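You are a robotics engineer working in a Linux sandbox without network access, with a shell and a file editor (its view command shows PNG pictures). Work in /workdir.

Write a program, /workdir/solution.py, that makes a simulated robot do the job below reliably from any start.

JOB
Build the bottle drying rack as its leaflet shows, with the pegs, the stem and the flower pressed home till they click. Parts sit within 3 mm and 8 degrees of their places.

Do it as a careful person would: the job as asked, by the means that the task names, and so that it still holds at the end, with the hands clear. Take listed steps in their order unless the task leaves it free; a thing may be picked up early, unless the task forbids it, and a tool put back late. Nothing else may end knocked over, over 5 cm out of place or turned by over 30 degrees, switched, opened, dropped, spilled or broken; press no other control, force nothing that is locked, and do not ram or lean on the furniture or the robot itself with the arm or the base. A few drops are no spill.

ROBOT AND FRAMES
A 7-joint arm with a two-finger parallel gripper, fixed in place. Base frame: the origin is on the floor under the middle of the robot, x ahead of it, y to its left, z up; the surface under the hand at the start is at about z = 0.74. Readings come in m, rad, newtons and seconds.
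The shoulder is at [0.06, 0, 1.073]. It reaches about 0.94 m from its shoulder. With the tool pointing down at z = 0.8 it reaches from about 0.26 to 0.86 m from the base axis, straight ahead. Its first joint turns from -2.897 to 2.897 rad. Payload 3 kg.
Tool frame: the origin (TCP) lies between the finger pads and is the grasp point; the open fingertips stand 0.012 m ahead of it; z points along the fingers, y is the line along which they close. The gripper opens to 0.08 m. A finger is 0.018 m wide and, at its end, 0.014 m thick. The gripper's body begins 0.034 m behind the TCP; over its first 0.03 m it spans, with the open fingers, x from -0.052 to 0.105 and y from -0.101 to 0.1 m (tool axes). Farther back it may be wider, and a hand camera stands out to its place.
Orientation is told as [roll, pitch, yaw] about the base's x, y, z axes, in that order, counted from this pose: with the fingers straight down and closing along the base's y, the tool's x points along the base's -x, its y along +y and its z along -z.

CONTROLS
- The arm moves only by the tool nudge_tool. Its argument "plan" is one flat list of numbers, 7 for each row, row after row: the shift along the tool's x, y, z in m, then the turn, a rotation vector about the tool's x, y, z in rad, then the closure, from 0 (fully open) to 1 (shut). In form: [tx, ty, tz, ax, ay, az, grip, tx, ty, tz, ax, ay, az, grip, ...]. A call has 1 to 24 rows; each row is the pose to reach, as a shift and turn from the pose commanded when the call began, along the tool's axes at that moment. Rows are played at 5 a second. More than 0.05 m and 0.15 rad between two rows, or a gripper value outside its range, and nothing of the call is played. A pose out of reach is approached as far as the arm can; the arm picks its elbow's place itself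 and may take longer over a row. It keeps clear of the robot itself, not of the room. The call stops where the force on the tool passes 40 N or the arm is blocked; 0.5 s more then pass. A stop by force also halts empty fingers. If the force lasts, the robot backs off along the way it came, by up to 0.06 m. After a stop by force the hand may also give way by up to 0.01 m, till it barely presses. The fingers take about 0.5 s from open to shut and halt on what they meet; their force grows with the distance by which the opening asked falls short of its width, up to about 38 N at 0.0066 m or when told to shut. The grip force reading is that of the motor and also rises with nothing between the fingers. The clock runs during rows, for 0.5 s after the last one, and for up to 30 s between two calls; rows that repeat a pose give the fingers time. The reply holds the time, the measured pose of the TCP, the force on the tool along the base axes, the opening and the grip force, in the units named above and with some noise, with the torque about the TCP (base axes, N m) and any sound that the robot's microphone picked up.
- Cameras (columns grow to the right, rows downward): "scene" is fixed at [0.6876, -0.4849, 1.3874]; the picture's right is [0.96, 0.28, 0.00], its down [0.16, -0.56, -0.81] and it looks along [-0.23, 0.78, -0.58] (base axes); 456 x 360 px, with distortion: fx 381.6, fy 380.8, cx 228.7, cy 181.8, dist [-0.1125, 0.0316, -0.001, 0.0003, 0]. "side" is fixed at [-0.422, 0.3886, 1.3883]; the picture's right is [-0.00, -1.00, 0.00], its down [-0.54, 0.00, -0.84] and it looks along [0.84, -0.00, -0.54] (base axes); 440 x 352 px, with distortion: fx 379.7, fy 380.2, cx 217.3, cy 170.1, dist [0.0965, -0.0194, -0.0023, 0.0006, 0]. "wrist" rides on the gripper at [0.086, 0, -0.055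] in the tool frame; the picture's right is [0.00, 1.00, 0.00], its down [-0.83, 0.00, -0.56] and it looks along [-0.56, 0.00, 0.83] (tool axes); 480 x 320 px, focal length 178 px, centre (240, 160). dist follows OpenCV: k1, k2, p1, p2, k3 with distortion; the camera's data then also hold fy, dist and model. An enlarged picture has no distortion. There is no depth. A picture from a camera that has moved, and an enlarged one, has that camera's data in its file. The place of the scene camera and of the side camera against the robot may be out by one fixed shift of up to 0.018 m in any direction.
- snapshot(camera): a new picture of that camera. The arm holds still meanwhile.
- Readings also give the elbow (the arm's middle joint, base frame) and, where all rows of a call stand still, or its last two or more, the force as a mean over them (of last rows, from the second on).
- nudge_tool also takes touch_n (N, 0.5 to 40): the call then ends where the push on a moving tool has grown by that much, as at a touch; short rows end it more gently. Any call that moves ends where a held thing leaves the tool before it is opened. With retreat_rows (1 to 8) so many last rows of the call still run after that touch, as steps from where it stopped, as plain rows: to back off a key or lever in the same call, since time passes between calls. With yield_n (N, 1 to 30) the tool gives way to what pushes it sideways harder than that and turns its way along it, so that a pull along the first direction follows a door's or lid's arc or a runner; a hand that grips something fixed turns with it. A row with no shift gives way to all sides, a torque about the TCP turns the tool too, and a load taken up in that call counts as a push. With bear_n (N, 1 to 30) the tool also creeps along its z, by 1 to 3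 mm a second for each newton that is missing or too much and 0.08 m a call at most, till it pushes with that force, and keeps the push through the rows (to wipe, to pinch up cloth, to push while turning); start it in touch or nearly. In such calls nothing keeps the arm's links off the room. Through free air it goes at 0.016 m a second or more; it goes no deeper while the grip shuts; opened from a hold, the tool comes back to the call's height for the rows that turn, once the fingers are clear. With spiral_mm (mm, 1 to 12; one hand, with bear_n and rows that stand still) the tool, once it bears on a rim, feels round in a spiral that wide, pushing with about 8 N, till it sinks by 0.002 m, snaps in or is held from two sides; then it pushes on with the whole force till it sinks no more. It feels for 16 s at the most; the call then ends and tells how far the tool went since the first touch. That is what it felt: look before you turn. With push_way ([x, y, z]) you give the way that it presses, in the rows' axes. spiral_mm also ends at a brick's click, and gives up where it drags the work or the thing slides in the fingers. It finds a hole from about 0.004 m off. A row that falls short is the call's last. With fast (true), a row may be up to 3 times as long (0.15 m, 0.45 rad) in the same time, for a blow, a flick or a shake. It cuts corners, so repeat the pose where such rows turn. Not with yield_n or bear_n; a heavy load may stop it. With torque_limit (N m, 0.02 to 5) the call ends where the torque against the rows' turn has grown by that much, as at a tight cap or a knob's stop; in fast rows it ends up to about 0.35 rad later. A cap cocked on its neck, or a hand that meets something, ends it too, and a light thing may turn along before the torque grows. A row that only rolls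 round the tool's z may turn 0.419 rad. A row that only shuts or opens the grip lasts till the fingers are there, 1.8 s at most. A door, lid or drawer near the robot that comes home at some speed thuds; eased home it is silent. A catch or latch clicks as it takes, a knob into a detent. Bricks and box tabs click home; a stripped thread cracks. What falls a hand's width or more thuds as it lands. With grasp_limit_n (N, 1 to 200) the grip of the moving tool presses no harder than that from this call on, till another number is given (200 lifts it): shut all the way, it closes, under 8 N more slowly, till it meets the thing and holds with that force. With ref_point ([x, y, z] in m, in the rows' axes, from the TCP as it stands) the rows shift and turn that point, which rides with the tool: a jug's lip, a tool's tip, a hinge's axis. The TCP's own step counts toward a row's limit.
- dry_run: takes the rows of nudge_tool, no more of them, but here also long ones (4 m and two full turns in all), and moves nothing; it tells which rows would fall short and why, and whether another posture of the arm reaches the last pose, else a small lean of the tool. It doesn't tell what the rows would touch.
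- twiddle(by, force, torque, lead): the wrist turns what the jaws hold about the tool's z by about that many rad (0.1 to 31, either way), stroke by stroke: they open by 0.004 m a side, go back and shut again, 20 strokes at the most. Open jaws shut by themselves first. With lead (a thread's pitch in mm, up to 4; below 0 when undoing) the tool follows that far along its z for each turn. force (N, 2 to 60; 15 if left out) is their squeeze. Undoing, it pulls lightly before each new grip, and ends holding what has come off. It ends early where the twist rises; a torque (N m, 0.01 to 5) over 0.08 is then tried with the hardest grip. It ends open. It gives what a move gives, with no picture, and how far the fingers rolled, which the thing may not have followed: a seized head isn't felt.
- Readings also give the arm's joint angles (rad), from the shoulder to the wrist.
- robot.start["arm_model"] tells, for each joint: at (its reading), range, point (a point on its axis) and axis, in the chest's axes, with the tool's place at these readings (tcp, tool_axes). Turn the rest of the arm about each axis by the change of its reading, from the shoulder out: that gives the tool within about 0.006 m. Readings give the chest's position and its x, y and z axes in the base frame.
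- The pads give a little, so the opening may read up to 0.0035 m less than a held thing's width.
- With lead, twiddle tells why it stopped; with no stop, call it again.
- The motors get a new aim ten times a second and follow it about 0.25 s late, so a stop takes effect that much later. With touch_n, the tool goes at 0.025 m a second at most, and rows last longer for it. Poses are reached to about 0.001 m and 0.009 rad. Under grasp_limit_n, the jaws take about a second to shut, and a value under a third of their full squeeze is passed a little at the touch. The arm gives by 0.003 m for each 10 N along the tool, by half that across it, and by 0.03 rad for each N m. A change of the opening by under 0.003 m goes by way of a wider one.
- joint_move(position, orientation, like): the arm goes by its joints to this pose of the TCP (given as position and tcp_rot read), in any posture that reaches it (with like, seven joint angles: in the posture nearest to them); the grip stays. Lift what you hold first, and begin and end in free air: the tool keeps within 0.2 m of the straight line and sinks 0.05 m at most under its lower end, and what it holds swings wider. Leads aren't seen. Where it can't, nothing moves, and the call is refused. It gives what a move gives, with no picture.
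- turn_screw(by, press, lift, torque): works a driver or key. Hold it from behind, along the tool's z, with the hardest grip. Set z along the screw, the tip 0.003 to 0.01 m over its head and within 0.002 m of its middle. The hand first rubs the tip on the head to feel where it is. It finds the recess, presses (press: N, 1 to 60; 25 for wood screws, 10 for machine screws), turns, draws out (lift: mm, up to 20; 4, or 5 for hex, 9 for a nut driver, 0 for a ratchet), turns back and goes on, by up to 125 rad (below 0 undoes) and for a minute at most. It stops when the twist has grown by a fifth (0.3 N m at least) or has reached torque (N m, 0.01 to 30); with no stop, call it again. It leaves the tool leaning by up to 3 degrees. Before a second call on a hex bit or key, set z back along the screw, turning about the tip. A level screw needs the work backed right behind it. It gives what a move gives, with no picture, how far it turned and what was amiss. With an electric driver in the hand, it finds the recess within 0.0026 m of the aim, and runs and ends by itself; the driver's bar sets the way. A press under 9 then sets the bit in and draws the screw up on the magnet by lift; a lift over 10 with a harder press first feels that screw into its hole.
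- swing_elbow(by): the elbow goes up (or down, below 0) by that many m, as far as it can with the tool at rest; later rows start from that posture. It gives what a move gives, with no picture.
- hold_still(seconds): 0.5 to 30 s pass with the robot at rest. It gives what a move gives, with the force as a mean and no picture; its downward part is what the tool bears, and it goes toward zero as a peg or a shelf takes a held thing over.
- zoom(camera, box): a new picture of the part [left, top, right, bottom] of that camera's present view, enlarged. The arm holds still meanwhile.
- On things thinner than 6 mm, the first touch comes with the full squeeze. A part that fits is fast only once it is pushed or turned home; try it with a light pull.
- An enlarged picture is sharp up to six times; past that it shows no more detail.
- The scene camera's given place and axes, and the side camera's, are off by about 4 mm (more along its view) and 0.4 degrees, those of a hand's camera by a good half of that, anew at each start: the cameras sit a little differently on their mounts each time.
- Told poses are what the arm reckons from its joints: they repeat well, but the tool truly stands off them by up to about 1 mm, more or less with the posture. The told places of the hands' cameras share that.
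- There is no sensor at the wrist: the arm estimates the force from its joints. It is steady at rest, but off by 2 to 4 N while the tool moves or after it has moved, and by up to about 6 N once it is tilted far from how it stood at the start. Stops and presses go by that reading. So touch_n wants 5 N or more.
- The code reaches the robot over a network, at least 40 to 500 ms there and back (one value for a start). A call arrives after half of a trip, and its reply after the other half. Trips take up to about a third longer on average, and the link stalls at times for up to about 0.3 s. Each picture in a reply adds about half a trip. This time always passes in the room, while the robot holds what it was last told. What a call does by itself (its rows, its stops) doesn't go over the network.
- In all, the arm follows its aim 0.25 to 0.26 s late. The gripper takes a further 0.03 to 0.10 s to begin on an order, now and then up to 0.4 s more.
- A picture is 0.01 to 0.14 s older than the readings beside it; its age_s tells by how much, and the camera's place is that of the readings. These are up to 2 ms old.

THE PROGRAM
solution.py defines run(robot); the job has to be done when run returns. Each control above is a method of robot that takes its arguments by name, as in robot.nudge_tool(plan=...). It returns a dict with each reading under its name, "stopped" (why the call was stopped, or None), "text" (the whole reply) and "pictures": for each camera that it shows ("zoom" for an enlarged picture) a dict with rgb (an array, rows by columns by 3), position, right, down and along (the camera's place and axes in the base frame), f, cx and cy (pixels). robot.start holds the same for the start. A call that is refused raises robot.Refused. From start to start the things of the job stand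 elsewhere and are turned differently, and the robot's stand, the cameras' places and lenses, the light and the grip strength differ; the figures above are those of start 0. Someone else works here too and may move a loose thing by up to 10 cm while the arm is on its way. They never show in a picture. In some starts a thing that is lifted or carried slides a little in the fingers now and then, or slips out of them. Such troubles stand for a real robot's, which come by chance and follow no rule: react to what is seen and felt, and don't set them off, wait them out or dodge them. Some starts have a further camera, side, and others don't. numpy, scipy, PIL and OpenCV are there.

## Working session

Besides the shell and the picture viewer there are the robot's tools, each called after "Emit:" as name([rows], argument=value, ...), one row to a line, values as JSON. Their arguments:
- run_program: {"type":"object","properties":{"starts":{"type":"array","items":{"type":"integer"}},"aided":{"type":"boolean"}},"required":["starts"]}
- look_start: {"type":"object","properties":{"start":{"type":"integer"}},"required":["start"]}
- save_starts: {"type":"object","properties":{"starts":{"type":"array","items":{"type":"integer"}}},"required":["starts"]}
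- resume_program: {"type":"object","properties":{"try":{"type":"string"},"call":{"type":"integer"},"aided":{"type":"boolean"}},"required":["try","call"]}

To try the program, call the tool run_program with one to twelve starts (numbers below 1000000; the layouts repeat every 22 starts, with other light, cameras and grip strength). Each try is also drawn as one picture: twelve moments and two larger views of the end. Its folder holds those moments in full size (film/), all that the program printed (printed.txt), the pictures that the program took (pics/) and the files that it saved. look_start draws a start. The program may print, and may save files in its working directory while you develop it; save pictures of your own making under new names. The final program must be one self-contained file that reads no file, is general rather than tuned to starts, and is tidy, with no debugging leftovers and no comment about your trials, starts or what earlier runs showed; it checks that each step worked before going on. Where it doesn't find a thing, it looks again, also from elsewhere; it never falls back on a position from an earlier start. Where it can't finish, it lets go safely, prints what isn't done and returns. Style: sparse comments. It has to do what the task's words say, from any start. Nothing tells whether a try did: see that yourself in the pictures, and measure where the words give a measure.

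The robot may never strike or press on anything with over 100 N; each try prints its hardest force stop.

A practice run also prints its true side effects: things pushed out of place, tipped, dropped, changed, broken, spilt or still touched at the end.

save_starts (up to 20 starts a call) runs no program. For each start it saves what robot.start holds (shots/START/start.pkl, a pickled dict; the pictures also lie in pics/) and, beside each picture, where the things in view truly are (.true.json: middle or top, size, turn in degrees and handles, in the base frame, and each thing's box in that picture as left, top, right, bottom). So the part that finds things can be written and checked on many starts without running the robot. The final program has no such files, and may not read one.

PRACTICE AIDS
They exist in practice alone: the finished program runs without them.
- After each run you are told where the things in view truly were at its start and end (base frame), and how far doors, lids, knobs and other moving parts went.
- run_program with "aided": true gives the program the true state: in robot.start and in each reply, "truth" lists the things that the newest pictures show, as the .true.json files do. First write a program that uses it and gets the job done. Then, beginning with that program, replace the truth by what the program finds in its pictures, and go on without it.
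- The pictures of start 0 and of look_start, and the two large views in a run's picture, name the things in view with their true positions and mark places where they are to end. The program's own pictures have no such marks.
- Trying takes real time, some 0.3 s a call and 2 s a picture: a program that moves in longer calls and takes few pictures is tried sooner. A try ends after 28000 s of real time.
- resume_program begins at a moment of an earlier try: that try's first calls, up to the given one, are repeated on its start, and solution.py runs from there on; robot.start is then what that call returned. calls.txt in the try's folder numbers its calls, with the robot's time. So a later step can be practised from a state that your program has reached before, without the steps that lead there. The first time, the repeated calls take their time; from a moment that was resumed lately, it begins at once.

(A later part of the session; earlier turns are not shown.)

View /workdir/v/a.png

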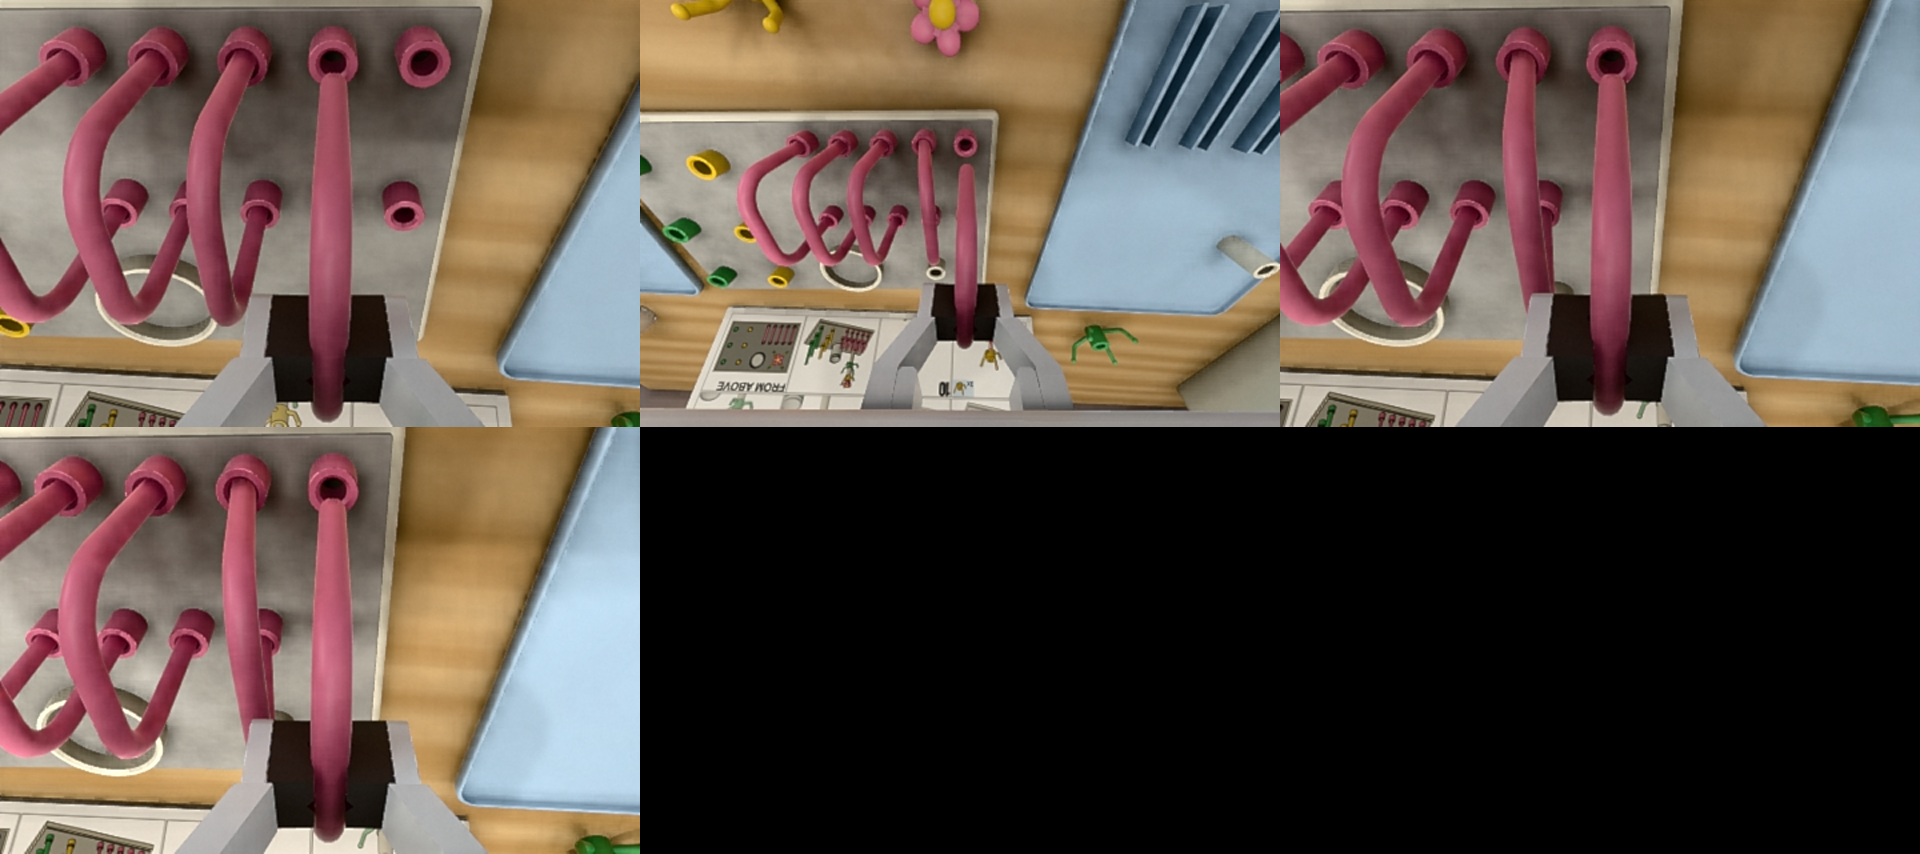

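```bash
cd /workdir && ls && wc -l src/* && cat src/a_geometry.py
```

```text
build.sh
calib.pkl
core.py
dv.py
explib.py
geo.py
mont.py
old
pics
runs
shots
show.sh
solution.py
src
start0
t_base.py
t_base2.py
t_cache.py
t_cal.py
t_carve.py
t_col.py
t_hoop.py
t_leaf.py
t_o.py
t_plan.py
t_scan.py
tr.py
truth_all.py
v
x_base.npy
  330 src/a_geometry.py
  249 src/b_vision.py
  118 src/c_arm.py
  156 src/d_scene.py
  138 src/e_plan.py
  139 src/f_task.py
   66 src/z_dev.py
 1196 total
"""Builds the bottle drying rack, guided by the hand camera and by touch."""
import cv2
import numpy as np
from scipy import ndimage
from scipy.spatial import cKDTree
from scipy.spatial.transform import Rotation

norm, inv = np.linalg.norm, np.linalg.inv
X, Y, UP = np.eye(3)
TABLE = 0.74
TURN = 2 * np.pi
rng = np.random.default_rng(0)


# ---------------------------------------------------------------- poses

def unit(v):
    return v / np.maximum(norm(v, axis=-1, keepdims=True), 1e-12)


def ramp(x, low, high):
    return np.clip((x - low) / (high - low), 0, 1)


def wrap(angle):
    return (angle + np.pi) % TURN - np.pi


def rot(v):
    return Rotation.from_rotvec(v).as_matrix()


def rotvec(R):
    return Rotation.from_matrix(R).as_rotvec()


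def pose(R=np.eye(3), p=(0, 0, 0)):
    T = np.eye(4)
    T[:3, :3], T[:3, 3] = R, p
    return T


def shift(v):
    return pose(p=v)


def spin(angle, axis=UP):
    return pose(rot(axis * angle))


def twist(x):
    return pose(rot(x[3:6]), x[:3])


def apply(T, points):
    return points @ T[:3, :3].T + T[:3, 3]


def heading(v):
    return np.arctan2(v[1], v[0])


def lean(T):
    return np.arccos(np.clip(T[2, 2], -1, 1))


def circle(angles):
    return np.stack([np.cos(angles), np.sin(angles), np.zeros_like(angles)], -1)


def grid(low, high, step):
    axes = [np.arange(a, b + 1e-9, step) for a, b in zip(low, high)]
    return np.stack(np.meshgrid(*axes, indexing='ij'), -1).reshape(-1, len(axes))


def thin(points, count):
    return points[rng.permutation(len(points))[:count]]


def pointing_down(point, yaw=0., pitch=0.):
    """Tool pose; the camera looks along the yaw, and a positive pitch raises it."""
    return pose(rot(UP * yaw) @ rot(Y * (np.pi + pitch)), point)


# ---------------------------------------------------------------- shapes
# An outline is a list of (points, tangents, outward normals) as seen from an eye.

def flanks(a, b, radius, eye):
    axis = unit(b - a)
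    toward = eye - a - axis * ((eye - a) @ axis)
    sine = min(radius / max(norm(toward), 1e-9), 0.999)
    count = int(np.clip(norm(b - a) / 0.003, 2, 20))
    line = a + np.outer((np.arange(count) + 0.5) / count, b - a)
    sides = [unit(toward) * sine + side * np.cross(axis, unit(toward)) * np.sqrt(1 - sine ** 2)
             for side in (1, -1)]
    return [(line + radius * n, np.tile(axis, (count, 1)), np.tile(n, (count, 1))) for n in sides]


class Rod:
    def __init__(self, a, b, radius):
        self.a, self.b, self.radius = np.array(a, float), np.array(b, float), radius

    def distance(self, points, hollow=False):
        along = self.b - self.a
        t = np.clip((points - self.a) @ along / (along @ along), 0, 1)
        return norm(points - self.a - t[..., None] * along, axis=-1) - self.radius

    def outline(self, eye):
        return flanks(self.a, self.b, self.radius, eye)


class Tube:
    def __init__(self, low, high, radius, bore=0., chamfer=0., at=(0, 0)):
        self.a, self.b = np.r_[at, low], np.r_[at, high]
        self.radius, self.bore, self.chamfer = radius, bore, chamfer

    def distance(self, points, hollow=False):
        r = norm(points[..., :2] - self.a[:2], axis=-1)
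        across = r - self.radius
        if hollow and self.bore:
            across = np.maximum(across, self.bore + self.chamfer - r)
        return np.maximum(across, np.maximum(self.a[2] - points[..., 2], points[..., 2] - self.b[2]))

    def outline(self, eye):
        out = circle(np.linspace(0, TURN, 20 if self.radius < 0.02 else 48, endpoint=False))
        along = np.cross(UP, out)
        curves = flanks(self.a, self.b, self.radius, eye)
        for end, inward in ((self.a, UP), (self.b, -UP)):
            curves.append((end + self.radius * out, along, out))
            if self.bore and (end - eye) @ inward > 0:
                curves.append((end + inward * self.chamfer + self.bore * out, along, -out))
        return curves


class Egg:
    def __init__(self, centre, radii, yaw=0.):
        self.centre, self.axes = np.array(centre, float), rot(UP * yaw) * radii
        self.inverse = inv(self.axes)

    def distance(self, points, hollow=False):
        q = (points - self.centre) @ self.inverse.T
        return (norm(q, axis=-1) - 1) / np.maximum(norm(unit(q) @ self.inverse, axis=-1), 100)

    def outline(self, eye):
        w = self.inverse @ (eye - self.centre)
        u = unit(np.cross(w, [0.3, 0.9, 0.1]))
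        basis = np.array([u, np.cross(unit(w), u), unit(w)])
        out = circle(np.linspace(0, TURN, 20, endpoint=False))
        sine = min(1 / norm(w), 0.999)
        q = (out * np.sqrt(1 - sine ** 2) + UP * sine) @ basis
        along = np.cross(UP, out) @ basis
        return [(self.centre + q @ self.axes.T, unit(along @ self.axes.T), unit(q @ self.inverse))]


PINK, GREEN, YELLOW, PALE, BRIGHT = range(5)


class Shape:
    """Coloured solids in the thing's own frame: origin at its foot, z up.

    `fold` is its symmetry about z, 0 for a round thing.
    """

    def __init__(self, name, solids, fold, size):
        self.name, self.solids, self.fold = name, solids, fold
        self.colour = solids[0][0]
        size = np.array(size)
        step = max(0.002, (np.prod(size + 0.03) / 1e5) ** (1 / 3))
        points = grid(-size * [0.5, 0.5, 0] - 0.016, size * [0.5, 0.5, 1] + 0.016, step)
        points += rng.uniform(-0.5, 0.5, points.shape) * step
        each = np.array([solid.distance(points) for _, solid in solids])
        depth = each.min(0)
        tagged = np.c_[points, np.array([colour for colour, _ in solids])[each.argmin(0)]]
        self.inside = thin(tagged[(depth < -0.0015) & (depth > -0.005)], 100)
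        self.around = thin(tagged[(depth > 0.008) & (depth < 0.015) & (points[:, 2] > 0)], 100)
        skin = points[abs(depth) < step / 2]
        self.skin = skin[np.unique(np.round(skin / 0.005), axis=0, return_index=True)[1]]
        self.middle = UP * size[2] / 2
        self.height = size[2]

    def distance(self, points, hollow=False):
        return np.min([solid.distance(points, hollow) for _, solid in self.solids], axis=0)

    def outline(self, eye):
        """Points of the edges that the eye sees, with tangents, normals and colours."""
        curves = [(*curve, np.full(len(curve[0]), colour))
                  for colour, solid in self.solids for curve in solid.outline(eye)]
        points, along, out, colours = map(np.concatenate, zip(*curves))
        rays = points[:, None] + unit(eye - points)[:, None] * np.r_[0, np.geomspace(6e-4, 0.09, 28)][:, None]
        seen = self.distance(rays, hollow=True).min(1) > -0.0002
        return points[seen], along[seen], out[seen], colours[seen]

    def turns(self, step):
        span = TURN / max(self.fold, 1)
        return np.linspace(0, span, max(1, round(span / step)) if self.fold else 1, endpoint=False)


def painted(colour, *solids):
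    return [(colour, solid) for solid in solids]


def hoop_shape():
    bend = [(0, 0.013 + 0.02 * np.cos(a), 0.052 + 0.02 * np.sin(a)) for a in np.linspace(0, TURN / 4, 5)]
    half = np.array([(0, 0.033, 0.004), *bend])
    line = np.r_[half, half[::-1] * [1, -1, 1]]
    solids = [Rod(a, b, 0.004) for a, b in zip(line, line[1:])] + [Egg(line[i], 0.004) for i in (0, -1)]
    return Shape('hoop', painted(PINK, *solids), 2, (0.008, 0.074, 0.076))


def peg_shape(name, colour, height):
    ball = UP * (height - 0.007)
    solids = Tube(0, 0.012, 0.0055), Tube(0.012, 0.0155, 0.0095), Rod(UP * 0.019, ball, 0.0062), Egg(ball, 0.007)
    return Shape(name, painted(colour, *solids), 0, (0.019, 0.019, height))


def ring_shape(name, colour, reach):
    solids = [Tube(0, 0.026, 0.0125, 0.0065)]
    for out in circle((np.arange(4) + 0.5) * TURN / 4):
        elbow, tip = out * (reach - 0.008) + UP * 0.014, out * reach + UP * 0.032
        solids += [Rod(out * 0.012 + UP * 0.0076, elbow, 0.0029), Rod(elbow, tip, 0.0029), Egg(tip, 0.0035)]
    return Shape(name, painted(colour, *solids), 4, (1.6 * reach, 1.6 * reach, 0.035))


def flower_shape():
    petals = [Egg(circle(a) * 0.0131 + UP * 0.017, (0.0089, 0.0074, 0.003), a) for a in np.arange(5) * TURN / 5]
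    solids = painted(PINK, Tube(0, 0.016, 0.0123), *petals) + painted(YELLOW, Egg(UP * 0.02, (0.008, 0.008, 0.0037)))
    return Shape('flower', solids, 5, (0.044, 0.044, 0.024))


HOOP_SEATS = [(-0.0165 - 0.03 * i, -0.0485) for i in range(5)]
SHORT_SEATS = [(0.063, y) for y in (-0.065, 0, 0.065)]
TALL_SEATS = [(0.128, y) for y in (-0.065, 0, 0.065)]
STEM_SEAT, POT_SEAT = (-0.107, 0.051), (-0.017, 0.0545)
PLATE, SOCKET_TOP = 0.0198, 0.033


def base_shape():
    def sockets(colour, seats, radius, bore):
        return painted(colour, *[Tube(PLATE, SOCKET_TOP, radius, bore, 0.0015, seat) for seat in seats])

    legs = [(x, y + side) for x, y in HOOP_SEATS for side in (-0.033, 0.033)]
    solids = (sockets(PINK, legs, 0.0082, 0.0044) + sockets(YELLOW, SHORT_SEATS, 0.0098, 0.006)
              + sockets(GREEN, TALL_SEATS, 0.0098, 0.006) + sockets(PALE, [STEM_SEAT], 0.0098, 0.006)
              + painted(PALE, Tube(PLATE, 0.029, 0.0315, 0.0278, 0.0015, POT_SEAT)))
    shape = Shape('base', solids, 1, (0.32, 0.2, SOCKET_TOP))
    shape.skin = np.r_[shape.skin, grid((-0.16, -0.1, PLATE), (0.16, 0.1, PLATE), 0.01)]
    return shape


def pot_shape():
    shape = Shape('pot', painted(PALE, Tube(0, 0.08, 0.027, 0.024)), 0, (0.054, 0.054, 0.08))
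    out = circle(np.arange(40) * TURN / 40)
    rim, within, without = (np.c_[out * radius + UP * 0.08, np.full(40, BRIGHT)] for radius in (0.0255, 0.017, 0.035))
    shape.inside = np.r_[shape.inside[:40], rim, rim]
    shape.around = np.r_[shape.around[:40], within, without]
    return shape


BASE = base_shape()
HOOP = hoop_shape()
POT = pot_shape()
SHORT = peg_shape('short peg', YELLOW, 0.084)
TALL = peg_shape('tall peg', GREEN, 0.129)
STEM = Shape('stem', painted(PALE, Tube(0, 0.012, 0.0055), Tube(0.012, 0.084, 0.009), Tube(0.084, 0.188, 0.0058)),
             0, (0.018, 0.018, 0.189))
WIDE = ring_shape('wide ring', GREEN, 0.044)
SLEEVE = Shape('sleeve', painted(PALE, Tube(0, 0.04, 0.0104, 0.0062, 0.001)), 0, (0.021, 0.021, 0.04))
NARROW = ring_shape('narrow ring', YELLOW, 0.033)
FLOWER = flower_shape()


def leaflet_shape():
    def sheet(low, high, step):
        across, up = grid(low, high, step).T
        return np.c_[up * np.sin(0.52), across, 0.006 + up * np.cos(0.52)]

    edge = sheet((-0.21, 0), (0.21, 0.297), 0.003)[[0, 99, -1, -100, 0]]
    shape = Shape('leaflet', painted(PALE, *[Rod(a, b, 0.0005) for a, b in zip(edge, edge[1:])]), 1, (0.3, 0.42, 0.27))
    rim = np.r_[grid((-0.03, -0.21, 0.006), (-0.015, 0.21, 0.006), 0.015),
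                sheet((-0.235, 0), (-0.235, 0.1), 0.005), sheet((0.235, 0), (0.235, 0.1), 0.005)]
    face = thin(sheet((-0.2, 0.01), (0.2, 0.16), 0.025), 100)
    shape.inside, shape.around = (np.c_[points, np.full(len(points), PALE)] for points in (face, rim))
    shape.skin = sheet((-0.21, 0), (0.21, 0.3), 0.012)
    return shape


LEAFLET = leaflet_shape()


class Thing:
    def __init__(self, shape, T):
        self.shape, self.pose = shape, T

    @property
    def skin(self):
        return apply(self.pose, self.shape.skin)

    @property
    def middle(self):
        return apply(self.pose, self.shape.middle)


def box(x, y, z):
    return np.array([x, y, z], float).T


MOUNT = pose(np.array([[0, -0.827, -0.562], [1, 0, 0], [0, -0.562, 0.827]]), (0.086, 0, -0.055))
FINGER = ((0, 0.015), (-0.012, 0.012)), ((0.002, 0.021), (-0.022, -0.01)), ((0.004, 0.028), (-0.036, -0.02))


def hand_boxes(opening):
    """Fingers first, then the body, the camera and the wrist, in the tool frame."""
    fingers = [box((-0.0095, 0.0095), sorted(side * (opening / 2 + np.array(y))), z)
               for side in (1, -1) for y, z in FINGER]
    return fingers + [box((-0.023, 0.023), (-0.102, 0.102), (-0.06, -0.034)),
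                      box((-0.032, 0.032), (-0.104, 0.104), (-0.11, -0.055)),
                      box((-0.052, -0.02), (-0.017, 0.017), (-0.11, -0.045)),
                      box((0.066, 0.113), (-0.019, 0.019), (-0.09, -0.043)),
                      box((-0.05, 0.09), (-0.05, 0.05), (-0.13, -0.085)),
                      box((-0.08, 0.08), (-0.08, 0.08), (-0.3, -0.125))]


def box_distance(boxes, points):
    boxes = np.array(boxes)
    q = np.maximum(boxes[:, 0] - points[..., None, :], points[..., None, :] - boxes[:, 1])
    return (norm(np.maximum(q, 0), axis=-1) + np.minimum(q.max(-1), 0)).min(-1)


def corners(block):
    return block[grid((0, 0, 0), (1, 1, 1), 1).astype(int), np.arange(3)]
```

```bash
cd /workdir && cat src/b_vision.py
```

```text
# ---------------------------------------------------------------- vision

def disc(radius):
    return cv2.getStructuringElement(cv2.MORPH_ELLIPSE, (2 * radius + 1,) * 2)


class Camera:
    """What is learnt about the hand camera: its true place on the mount, and its colour cast."""

    def __init__(self):
        self.mount = np.eye(4)
        self.grey = np.array([1.07, 1, 0.92])


class View:
    def __init__(self, camera, picture, tool, opening):
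        self.camera, self.tool = camera, tool
        axes = np.array([picture['right'], picture['down'], picture['along']]).T
        self.told = pose(rot(rotvec(axes)), picture['position'])
        self.f, self.centre = picture['f'], np.array([picture['cx'], picture['cy']]) - 0.5
        self.rgb = np.asarray(picture['rgb'], np.float32)[..., :3]
        lab = cv2.GaussianBlur(cv2.cvtColor(self.rgb / 255, cv2.COLOR_RGB2Lab), (0, 0), 1.)
        self.slopes = np.gradient(lab, axis=1), np.gradient(lab, axis=0)
        self.paint()
        self.clear = np.ones(self.rgb.shape[:2], np.float32)
        for block in hand_boxes(opening)[:7]:
            pixels = self.project(apply(tool, corners(block + [[-0.002], [0.002]])))[0]
            cv2.fillConvexPoly(self.clear, cv2.convexHull(np.round(pixels).astype(np.int32)), 0)

    def paint(self):
        """How well each pixel matches the parts' colours, a thin bright rim, and the wood or a mat."""
        log = np.log(cv2.GaussianBlur(self.rgb, (0, 0), 0.7) / self.camera.grey.astype(np.float32) + 8)
        a, b = log[..., 0] - log[..., 1], log[..., 1] - log[..., 2]
        pink = ramp(a - b, 0.12, 0.35) * ramp(a, 0.05, 0.2)
        green = ramp(b - a, 0.2, 0.5) * ramp(-a, 0.03, 0.2)
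        yellow = ramp(b - 2.2 * a, 0.05, 0.35) * ramp(b, 0.3, 0.6) * ramp(a, -0.2, -0.08)
        pale = ramp(a + b, -0.24, -0.12) * ramp(a + b, 0.42, 0.24) * ramp(abs(a - b), 0.25, 0.12)
        ridge = cv2.morphologyEx(log[..., 1], cv2.MORPH_TOPHAT, disc(3))
        self.colours = np.dstack([pink, green, yellow, pale, cv2.dilate(pale * ramp(ridge, 0.06, 0.2), disc(1))])
        wood = (a + b > 0.3) & (a > 0.03) & (b > a - 0.06) & (yellow < 0.5)
        self.bare = wood | ((a + b < -0.17) & (abs(a - b) < 0.16))

    @property
    def frame(self):
        return self.told @ self.camera.mount

    def project(self, points, mount=None):
        """Pixels of the points, and how many pixels a metre spans there."""
        q = apply(inv(self.frame if mount is None else self.told @ mount), points)
        scale = self.f / np.maximum(q[..., 2], 0.005)
        return q[..., :2] * scale[..., None] + self.centre, scale

    def sample(self, image, pixels, how=cv2.INTER_LINEAR):
        flat = np.clip(pixels, -50, 3000).reshape(-1, 2).astype(np.float32)
        rows = np.resize(flat, (len(flat) // 256 + 1, 256, 2))
        values = cv2.remap(image, rows, None, how).reshape(-1, *image.shape[2:])
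        return values[:len(flat)].reshape(*pixels.shape[:-1], *image.shape[2:])

    def warp(self, image, plane, size):
        """The image as it falls on a plane, whose pose is scaled to cells."""
        K = np.array([[self.f, 0, self.centre[0]], [0, self.f, self.centre[1]], [0, 0, 1]])
        H = K @ (inv(self.frame) @ plane)[:3, [0, 1, 3]]
        ahead = H[2, 0] * np.arange(size[0]) + H[2, 1] * np.arange(size[1])[:, None] + H[2, 2] > 0.02
        flat = cv2.warpPerspective(image, H, size, flags=cv2.INTER_LINEAR | cv2.WARP_INVERSE_MAP)
        flat[~ahead] = 0
        return flat


class Volume:
    """For the space over a rectangle of the table: how far the views agree on each colour."""
    STEP, RISE, MARGIN = 0.003, 0.004, 0.26

    def __init__(self, views, centre, size):
        self.views, self.levels = views, {}
        self.cells = tuple(int(side / self.STEP) for side in size)
        self.frame = centre @ shift([-size[0] / 2, -size[1] / 2, -centre[2, 3]])
        self.allowed = True

    def plane(self, height):
        return self.frame @ pose(np.diag([self.STEP, self.STEP, 1]), UP * height)

    def places(self, mask):
        j, i = np.nonzero(mask)
        return apply(self.plane(0), np.c_[i, j, 0 * i])

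    def table(self):
        """The cells where the table was seen bare, with the gaps that small things leave filled in."""
        bare = sum(view.warp(cv2.erode(view.bare * view.clear, disc(1)), self.plane(TABLE), self.cells)
                   for view in self.views)
        bare = cv2.morphologyEx(np.uint8(bare > 0.8), cv2.MORPH_OPEN, disc(1))
        patches = ndimage.label(cv2.morphologyEx(bare, cv2.MORPH_CLOSE, disc(3)))[0]
        largest = patches == 1 + np.bincount(patches.ravel(), minlength=2)[1:].argmax()
        return cv2.morphologyEx(np.uint8(largest), cv2.MORPH_CLOSE, disc(14))

    def level(self, k):
        if k not in self.levels:
            plane = self.plane(k * self.RISE)
            total = sum(view.warp(view.colours * view.clear[..., None], plane, self.cells) for view in self.views)
            seen = sum(view.warp(view.clear, plane, self.cells) for view in self.views)
            level = (total / np.maximum(seen, 1.4)[..., None]) ** 2
            pad = round(self.MARGIN / self.STEP)
            self.levels[k] = np.pad(np.uint8(level * 255).transpose(2, 0, 1), ((0, 0), (pad, pad), (pad, pad)))
        return self.levels[k]

    def cover(self, points, T):
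        """For each place on the table, the share of the tagged points that meet their colour."""
        total = np.zeros(self.cells[::-1], np.uint16)
        q = apply(T, points[:, :3])
        cells = np.round((q + [self.MARGIN, self.MARGIN, 0]) / [self.STEP, self.STEP, self.RISE]).astype(int)
        for (i, j, k), colour in zip(cells, points[:, 3].astype(int)):
            total += self.level(k)[colour, j:j + self.cells[1], i:i + self.cells[0]]
        return total / (255. * len(points))

    def scan(self, shape, attitudes, count):
        """The best places for the shape in any of the attitudes, as (score, pose)."""
        scores = np.array([self.cover(shape.inside, T) - self.cover(shape.around, T) for T in attitudes])
        best, which = scores.max(0) * self.allowed, scores.argmax(0)
        peaks = np.argwhere((best == ndimage.maximum_filter(best, 9)) & (best > 0.05))
        peaks = sorted(map(tuple, peaks), key=lambda peak: -best[peak])[:count]
        return [(best[j, i], self.frame @ shift([i * self.STEP, j * self.STEP, 0]) @ attitudes[which[j, i]])
                for j, i in peaks]


def hidden(points, eye, blockers):
    """Which of the points lie behind the blockers' points, seen from the eye."""
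    if not len(blockers):
        return np.zeros(len(points), bool)
    gap, nearest = cKDTree(unit(blockers - eye)).query(unit(points - eye), 6)
    ranges = np.r_[norm(blockers - eye, axis=1), np.inf][nearest]
    return ((gap * ranges < 0.004) & (ranges < norm(points - eye, axis=1)[:, None] - 0.003)).any(1)


def presence(thing, view, blockers):
    """How much of the thing's colour the view shows at its place; 1 if it cannot tell."""
    points, colours = apply(thing.pose, thing.shape.inside[:, :3]), thing.shape.inside[:, 3].astype(int)
    pixels = view.project(points)[0]
    seen = (view.sample(view.clear, pixels) > 0.99) & ~hidden(points, view.frame[:3, 3], blockers)
    match = view.sample(view.colours, pixels)[np.arange(len(points)), colours]
    return match[seen].mean() if seen.mean() > 0.5 else 1.


class Trace:
    """A shape's outline in one view, with the picture's edges that lie within reach across it."""

    def __init__(self, shape, T, view, mount, reach, blockers):
        self.view = view
        eye = (view.told @ mount)[:3, 3]
        points, along, out, colours = shape.outline(apply(inv(T), eye))
        pixels, scale = view.project(apply(T, points), mount)
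        keep = (view.sample(view.clear, pixels) > 0.99) & ~hidden(apply(T, points), eye, blockers)
        self.points, self.pixels, self.scale = points[keep], pixels[keep], scale[keep]
        tangent, outward = (view.project(apply(T, self.points + 1e-4 * d[keep]), mount)[0] - self.pixels
                            for d in (along, out))
        normal = unit(tangent)[:, ::-1] * [1, -1]
        self.normal = normal * np.where((normal * outward).sum(1, keepdims=True) < 0, -1, 1)
        self.gaps, self.weights = self.edges(reach, colours[keep])

    def edges(self, reach, colours):
        view, normal = self.view, self.normal[:, None]
        steps = np.linspace(-1, 1, 49) * np.maximum(reach, 2.5 / self.scale)[:, None]
        pixels = self.pixels[:, None] + normal * (steps * self.scale[:, None])[..., None]
        gx, gy = (view.sample(slope, pixels, cv2.INTER_CUBIC) for slope in view.slopes)
        nx, ny = normal[..., :1], normal[..., 1:]
        strength = norm(gx * nx + gy * ny, axis=-1) - 0.7 * norm(gy * nx - gx * ny, axis=-1)
        own = view.sample(view.colours, pixels - 2.5 * normal)[np.arange(len(colours)), :, colours]
        peak = (strength >= ndimage.maximum_filter1d(strength, 5, axis=1)) & (strength > 0.25)
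        peak[:, [0, -1]] = False
        weight = peak * strength / (abs(strength) + 1.2) * (0.15 + 0.85 * own) * view.sample(view.clear, pixels)
        best = np.argsort(-weight, axis=1)[:, :3]
        return np.take_along_axis(steps, best, 1), np.take_along_axis(weight, best, 1)

    def moved(self, T, mount):
        pixels = self.view.project(apply(T, self.points), mount)[0]
        return ((pixels - self.pixels) * self.normal).sum(1) / self.scale


def align(shape, views, place, size, reaches, blockers=()):
    """Lays the shape's outline on the pictures' edges.

    place(x) gives the shape's pose and the camera's mount; x has a standard normal prior.
    Returns x and the share of the outline that found its edge.
    """
    x = np.zeros(size)
    for reach in reaches:
        T, mount = place(x)
        traces = [Trace(shape, T, view, mount, reach, blockers) for view in views]
        gaps, weights, scale = (np.concatenate([getattr(t, name) for t in traces])
                                for name in ('gaps', 'weights', 'scale'))
        if len(gaps) < 15:
            return x, 0.
        J = np.array([np.concatenate([t.moved(*place(x + 1e-3 * e)) for t in traces]) for e in np.eye(size)]).T / 1e-3
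        noise = np.hypot(0.00015, 0.5 / scale)[:, None]
        step = search(x, J, gaps, weights, reach) if reach > 0.002 else np.zeros(size)
        for width in np.geomspace(reach / 3, reach / 6, 5):
            misfit = gaps - (J @ step)[:, None]
            spread = np.hypot(width, noise)
            match = weights * np.exp(-0.5 * (misfit / spread) ** 2)
            trust = 0.3 * match * match / (match.sum(1, keepdims=True) + 0.05) / spread ** 2
            step = np.linalg.solve(J.T * trust.sum(1) @ J + np.eye(size), J.T @ (trust * gaps).sum(1) - x)
        x = x + step
    return x, (weights * np.exp(-0.5 * (misfit / (2.5 * noise)) ** 2)).max(1).mean()


def search(x, J, gaps, weights, reach):
    """The step that brings most of the outline onto edges, by a random search that narrows."""
    some = rng.permutation(len(J))[:400]
    J, gaps, weights = (a[some].astype(np.float32) for a in (J, gaps, weights))
    spread = inv(J.T @ J / (len(J) * (0.5 * reach) ** 2) + np.eye(len(x)))
    steps = np.zeros((1, len(x)))
    for width in reach * np.array([0.25, 0.2, 0.15, 0.12, 0.1]):
        noise = rng.multivariate_normal(np.zeros(len(x)), spread, 300)
        steps = np.r_[steps, steps[rng.integers(len(steps), size=300)] + noise]
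        misfit = gaps - (steps.astype(np.float32) @ J.T)[..., None]
        score = 100 * (weights * np.exp(-0.5 * (misfit / np.float32(width)) ** 2)).max(2).mean(1)
        steps = steps[np.argsort(0.5 * ((x + steps) ** 2).sum(1) - score)[:20]]
        spread = spread * 0.4
    return steps[0]


def fit(shape, T, views, spread, reach, blockers=(), pivot=None):
    """Refines a pose; spread is its doubt as shift and turn along the pivot's axes."""
    pivot = shift(T[:3, 3]) if pivot is None else pivot
    rest = inv(pivot) @ T

    def place(x):
        return pivot @ twist(x * spread) @ rest, views[0].camera.mount

    x, quality = align(shape, views, place, 6, [reach, reach / 2, 0.001, 0.0007], blockers)
    return place(x)[0], quality


def calibrate(camera, base, views):
    """Finds the base and the camera's true place on its mount together."""
    start = camera.mount

    def place(x):
        return (base @ twist(x[:6] * [0.005, 0.005, 0.0004, 0.002, 0.002, 0.03]),
                start @ twist(x[6:] * [0.003, 0.003, 0.003, 0.004, 0.004, 0.004]))

    x, quality = align(BASE, views, place, 12, [0.008, 0.005, 0.0025, 0.0012, 0.0008])
    base, camera.mount = place(x)
    plate = apply(base, grid((0.015, -0.07, PLATE), (0.035, 0.0, PLATE), 0.01))
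    greys = np.concatenate([view.sample(view.rgb, view.project(plate)[0]) for view in views])
    greys = greys[(greys.min(1) > 30) & (greys.max(1) < 250)]
    if len(greys) > 10:
        camera.grey = np.median(greys / greys[:, 1:2], axis=0)
    return base, quality
```

```bash
cd /workdir && cat src/c_arm.py src/d_scene.py
```

```text
# ---------------------------------------------------------------- arm

SHOULDER = np.array([0.06, 0, 1.073])
DOWN = pointing_down(0)[:3, :3]
WIDEST = 0.08


class Setback(Exception):
    """A step did not go as it should."""


def posture(tool):
    """The tool's tilt, and its yaw counted from the middle of the wrist's range."""
    tilt = unit(np.cross(tool[:3, 2], UP)) * np.arccos(np.clip(-tool[2, 2], -1, 1))
    return tilt, wrap(heading(rot(-tilt) @ -tool[:3, 0]) - heading(tool[:3, 3] - SHOULDER) - TURN / 8)


def stretch(tool):
    """How far the arm has to reach from its shoulder to its wrist."""
    wrist = tool[:3, 3] - 0.21 * tool[:3, 2] - SHOULDER
    along = wrist @ tool[:3, 2]
    return np.hypot(along, np.sqrt(max(wrist @ wrist - along ** 2, 0)) - 0.088)


def line(start, goal, step=0.04):
    """Poses from the start to the goal that keep the wrist within its range."""
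    (tilt, yaw), (last_tilt, last_yaw) = posture(start), posture(goal)
    a, b = start[:3, 3], goal[:3, 3]
    turn = abs(last_yaw - yaw) + norm(last_tilt - tilt) + norm((b - a)[:2]) / 0.3
    count = int(np.ceil(max(norm(b - a) / step, turn / 0.125, 1)))
    path = []
    for t in np.arange(1, count + 1) / count:
        point = a + (b - a) * t
        upright = pointing_down(point, yaw + (last_yaw - yaw) * t + heading(point - SHOULDER) + TURN / 8)
        path.append(pose(rot(tilt + (last_tilt - tilt) * t) @ upright[:3, :3], point))
    return path


def raised(T, height):
    return shift(UP * height) @ T


class Arm:
    """The robot's controls in terms of poses. `aim` is the pose last commanded."""

    def __init__(self, robot):
        self.robot, self.reading = robot, robot.start
        self.camera = Camera()
        self.aim, self.trust = self.tool, 1
        self.opening = WIDEST
        self.clicked = False

    @property
    def tool(self):
        return pose(Rotation.from_euler('xyz', self.reading['tcp_rot']).as_matrix() @ DOWN, self.reading['position'])

    @property
    def width(self):
        return self.reading['grip_width']

    @property
    def push(self):
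        return self.reading['ft_force'][2]

    def play(self, path, **options):
        """Runs through the poses; returns why it stopped, if it did."""
        for i in range(0, len(path), 24):
            rows = path[i:i + 24]
            steps = [inv(self.aim) @ T for T in rows]
            plan = [float(x) for T in steps for x in (*T[:3, 3], *rotvec(T[:3, :3]), 1 - self.opening / WIDEST)]
            self.reading = self.robot.nudge_tool(plan=plan, **options)
            self.clicked |= 'snap' in str(self.reading.get('heard'))
            if self.reading['stopped']:
                self.aim, self.trust = self.tool, 1
                return self.reading['stopped']
            self.aim = rows[-1]

    def move(self, goal, step=0.04):
        stopped = self.play(line(self.aim, goal, step))
        if stopped:
            raise Setback(stopped)
        miss = inv(self.aim) @ self.tool
        self.trust = min(self.trust + 1, 8)
        self.aim = self.aim @ twist(np.r_[miss[:3, 3], rotvec(miss[:3, :3])] / self.trust)

    def lift(self, height, step=0.02):
        self.move(raised(self.aim, height), step)

    def lower(self, depth, force, step=0.002):
        """Goes down slowly; tells whether a touch ended that."""
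        start, trust, count = self.aim, self.trust, int(np.ceil(depth / step))
        stopped = self.play([raised(start, -depth * (i + 1) / count) for i in range(count)], touch_n=force)
        if stopped:
            self.aim, self.trust = raised(start, self.tool[2, 3] - start[2, 3]), min(trust, 3)
        return bool(stopped)

    def grip(self, opening):
        self.opening = min(opening, WIDEST)
        self.play([self.aim])

    def look(self, points=None):
        """A picture from the hand, enlarged around the points if there are any."""
        if points is None:
            picture = self.robot.snapshot(camera='wrist')['pictures']['wrist']
        else:
            picture = self.robot.zoom(camera='wrist', box=self.box_around(points))['pictures']['zoom']
        return View(self.camera, picture, self.tool, self.width)

    def box_around(self, points):
        wide = self.robot.start['pictures']['wrist']
        size = np.array(wide['rgb'].shape[1::-1])
        q = apply(inv(self.tool @ MOUNT), points)
        pixels = np.clip(q[:, :2] / np.maximum(q[:, 2:], 0.01) * wide['f'] + size / 2, 0, size)
        half = size / 2 * np.clip(((np.ptp(pixels, axis=0) + 16) / size).max(), 1 / 6, 0.98)
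        centre = np.clip((pixels.min(0) + pixels.max(0)) / 2, half, size - half)
        return [float(x) for x in (*(centre - half), *(centre + half))]


# ---------------------------------------------------------------- scene

class Seat:
    """A part's place on the base. It enters there at the height of the mouth."""

    def __init__(self, shape, at, foot, mouth, clicks=False):
        self.shape, self.local, self.depth, self.clicks = shape, shift(np.r_[at, foot]), mouth - foot, clicks
        self.on_stem = mouth > SOCKET_TOP
        self.filled = False


def rack_seats():
    """In the order of the leaflet."""
    top = 0.209
    return ([Seat(HOOP, at, PLATE, SOCKET_TOP) for at in HOOP_SEATS] + [Seat(POT, POT_SEAT, PLATE, 0.029)]
            + [Seat(shape, at, 0.021, SOCKET_TOP, True)
               for shape, seats in ((SHORT, SHORT_SEATS), (TALL, TALL_SEATS), (STEM, [STEM_SEAT])) for at in seats]
            + [Seat(shape, STEM_SEAT, foot, top, shape is FLOWER)
               for shape, foot in ((WIDE, 0.105), (SLEEVE, 0.131), (NARROW, 0.171), (FLOWER, 0.199))])


def polar(radius, azimuth, height, pitch=0.2):
    return pointing_down(circle(azimuth) * radius + UP * height, azimuth, pitch)


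def near(points, centre, radius):
    return points[norm(points[:, :2] - centre[:2], axis=1) < radius]


class Scene:
    """Where the base, the parts and the obstacles are."""
    HIGH = 1.12

    def __init__(self, arm):
        self.arm = arm
        self.seats = rack_seats()
        self.base = self.leaflet = None
        self.loose, self.doubt = [], np.zeros((0, 3))

    def built(self):
        return [Thing(seat.shape, self.base @ seat.local) for seat in self.seats if seat.filled]

    def points(self, but=(), base=True):
        """The surfaces of all known things."""
        things = self.loose + self.built() + [self.leaflet] + [Thing(BASE, self.base)] * base
        return np.concatenate([np.zeros((0, 3))] + [thing.skin for thing in things if thing and thing not in but])

    def view_from(self, tool, points=None):
        self.arm.move(tool)
        return self.arm.look(points)

    def rise(self):
        self.arm.lift(self.HIGH - self.arm.aim[2, 3], 0.04)

    def find_base(self, views):
        volume = Volume(views, shift(X * 0.25), (1.2, 1.7))
        places = volume.scan(BASE, [raised(spin(a), TABLE) for a in BASE.turns(0.09)], 3)
        blockers = lambda T: np.concatenate([np.zeros((0, 3))] + [
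            apply(T @ seat.local, seat.shape.skin) for seat in self.seats if seat.filled])
        fits = [fit(BASE, T, views, [0.005, 0.005, 0.001, 0.003, 0.003, 0.04], 0.008, blockers(T)) for _, T in places]
        base, quality = max(fits, key=lambda found: found[1], default=(None, 0))
        return base if quality > 0.45 else None

    def begin(self):
        self.rise()
        first = heading(self.arm.tool[:3, 3])
        views = []
        for azimuth in [first] + sorted(np.arange(-2, 3) * 0.6, key=lambda a: abs(a - first / 2)):
            views.append(self.view_from(polar(0.5, azimuth, self.HIGH)))
            self.base = self.find_base(views) if len(views) > 1 else None
            if self.base is not None:
                break
        else:
            raise Setback('the base is not to be seen')
        views = self.sweep()
        self.calibrate(views)
        self.take_stock(views)

    def sweep(self, offset=0.):
        azimuth = heading(self.base[:3, 3]) + offset
        arcs = ([polar(0.5 + offset / 3, azimuth + a, self.HIGH) for a in np.linspace(-0.77, 0.77, 5)]
                + [polar(0.72 + offset / 5, azimuth + a, self.HIGH - 0.02) for a in np.linspace(0.58, -0.58, 4)])
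        return [self.view_from(tool) for tool in arcs]

    def calibrate(self, views):
        """Circles over the base to learn how the camera sits on the hand."""
        self.base = self.find_base(views) if self.find_base(views) is not None else self.base
        centre, azimuth = self.base[:3, 3] * [1, 1, 0], heading(self.base[:3, 3])
        sockets = apply(self.base, BASE.inside[:, :3])
        self.arm.move(pointing_down(centre + UP * 1.1, azimuth - TURN / 4))
        postures = [(0.95, yaw, 0) for yaw in np.arange(-1, 3) * TURN / 4] + [(0.99, 0, 0.5), (0.99, 0, -0.2)]
        close = [self.view_from(pointing_down(centre + UP * z, azimuth + yaw, pitch), sockets)
                 for z, yaw, pitch in postures]
        self.base, quality = calibrate(self.arm.camera, self.base, close + views[5:])
        if quality < 0.5:
            raise Setback('the base does not look as it should')
        for view in views:
            view.paint()

    def survey(self, offset=0.):
        self.rise()
        views = self.sweep(offset)
        base = self.find_base(views)
        self.base = self.base if base is None else base
        self.take_stock(views)

    def take_stock(self, views):
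        volume = Volume(views, spin(heading(self.base[:3, 3])) @ shift(X * 0.56), (0.85, 1.5))
        places = volume.scan(LEAFLET, [raised(spin(a), TABLE) for a in np.arange(-0.9, 0.9, 0.06)], 2)
        fits = [fit(LEAFLET, T, views, [0.02, 0.02, 0.001, 0.002, 0.02, 0.06], 0.02) for _, T in places]
        T, quality = max(fits, key=lambda found: found[1], default=(None, 0))
        if quality > 0.3:
            self.leaflet = Thing(LEAFLET, T)
        self.map_table(volume)
        self.loose = []
        for shape in dict.fromkeys(seat.shape for seat in self.seats):
            wanted = sum(seat.shape is shape and not seat.filled for seat in self.seats)
            if wanted:
                self.loose += self.find(shape, wanted, volume)

    def map_table(self, volume):
        """Parts are sought on the table; what borders it, except in front, may be a wall."""
        table = volume.table()
        outline = apply(inv(volume.plane(0)) @ self.base, corners(box((-0.18, 0.18), (-0.12, 0.12), (0, 0))))
        cv2.fillConvexPoly(table, cv2.convexHull(np.int32(outline[:, :2])), 1)
        volume.allowed = cv2.dilate(table, disc(4))
        lattice = np.zeros_like(table)
        lattice[::5, ::5] = 1
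        bare = volume.places(table & lattice)
        beyond = volume.places(cv2.dilate(table, disc(45)) & (1 - table) & lattice)
        back = max(circle(np.arange(0, TURN, 0.02)), key=lambda way: np.quantile(bare @ way, 0.005))
        beyond = beyond[beyond @ back > np.quantile(bare @ back, 0.005) + 0.03]
        if self.leaflet:
            x, y, _ = apply(inv(self.leaflet.pose), beyond).T
            beyond = beyond[(x < -0.03) | (abs(y) > 0.24)]
        self.doubt = np.concatenate([beyond + UP * z for z in (0.81, 0.84, 0.87)])

    def find(self, shape, wanted, volume):
        found = []
        for score, T in volume.scan(shape, [raised(spin(a), TABLE + 0.003) for a in shape.turns(0.2)], wanted + 3):
            if score < 0.25 or any(norm(thing.middle - apply(T, shape.middle)) < 0.02 for thing in self.built()):
                continue
            starts = [T @ spin(a) for a in shape.turns(0.4)] if shape is FLOWER else [T]
            fits = [fit(shape, start, volume.views, [0.004, 0.004, 0.003, 0.06, 0.06, 0.2], 0.005) for start in starts]
            T, quality = max(fits, key=lambda found: found[1])
            found.append((score * quality, Thing(shape, T)))
        found.sort(key=lambda pair: -pair[0])
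        return [thing for merit, thing in found[:wanted] if merit > 0.22]

    def check(self, view, centre):
        """Makes sure that the loose parts around the centre are still where they were."""
        for thing in self.loose:
            if norm(thing.middle[:2] - centre[:2]) < 0.25 and presence(thing, view, self.points([thing])) < 0.3:
                raise Setback(f'the {thing.shape.name} has been moved')
```

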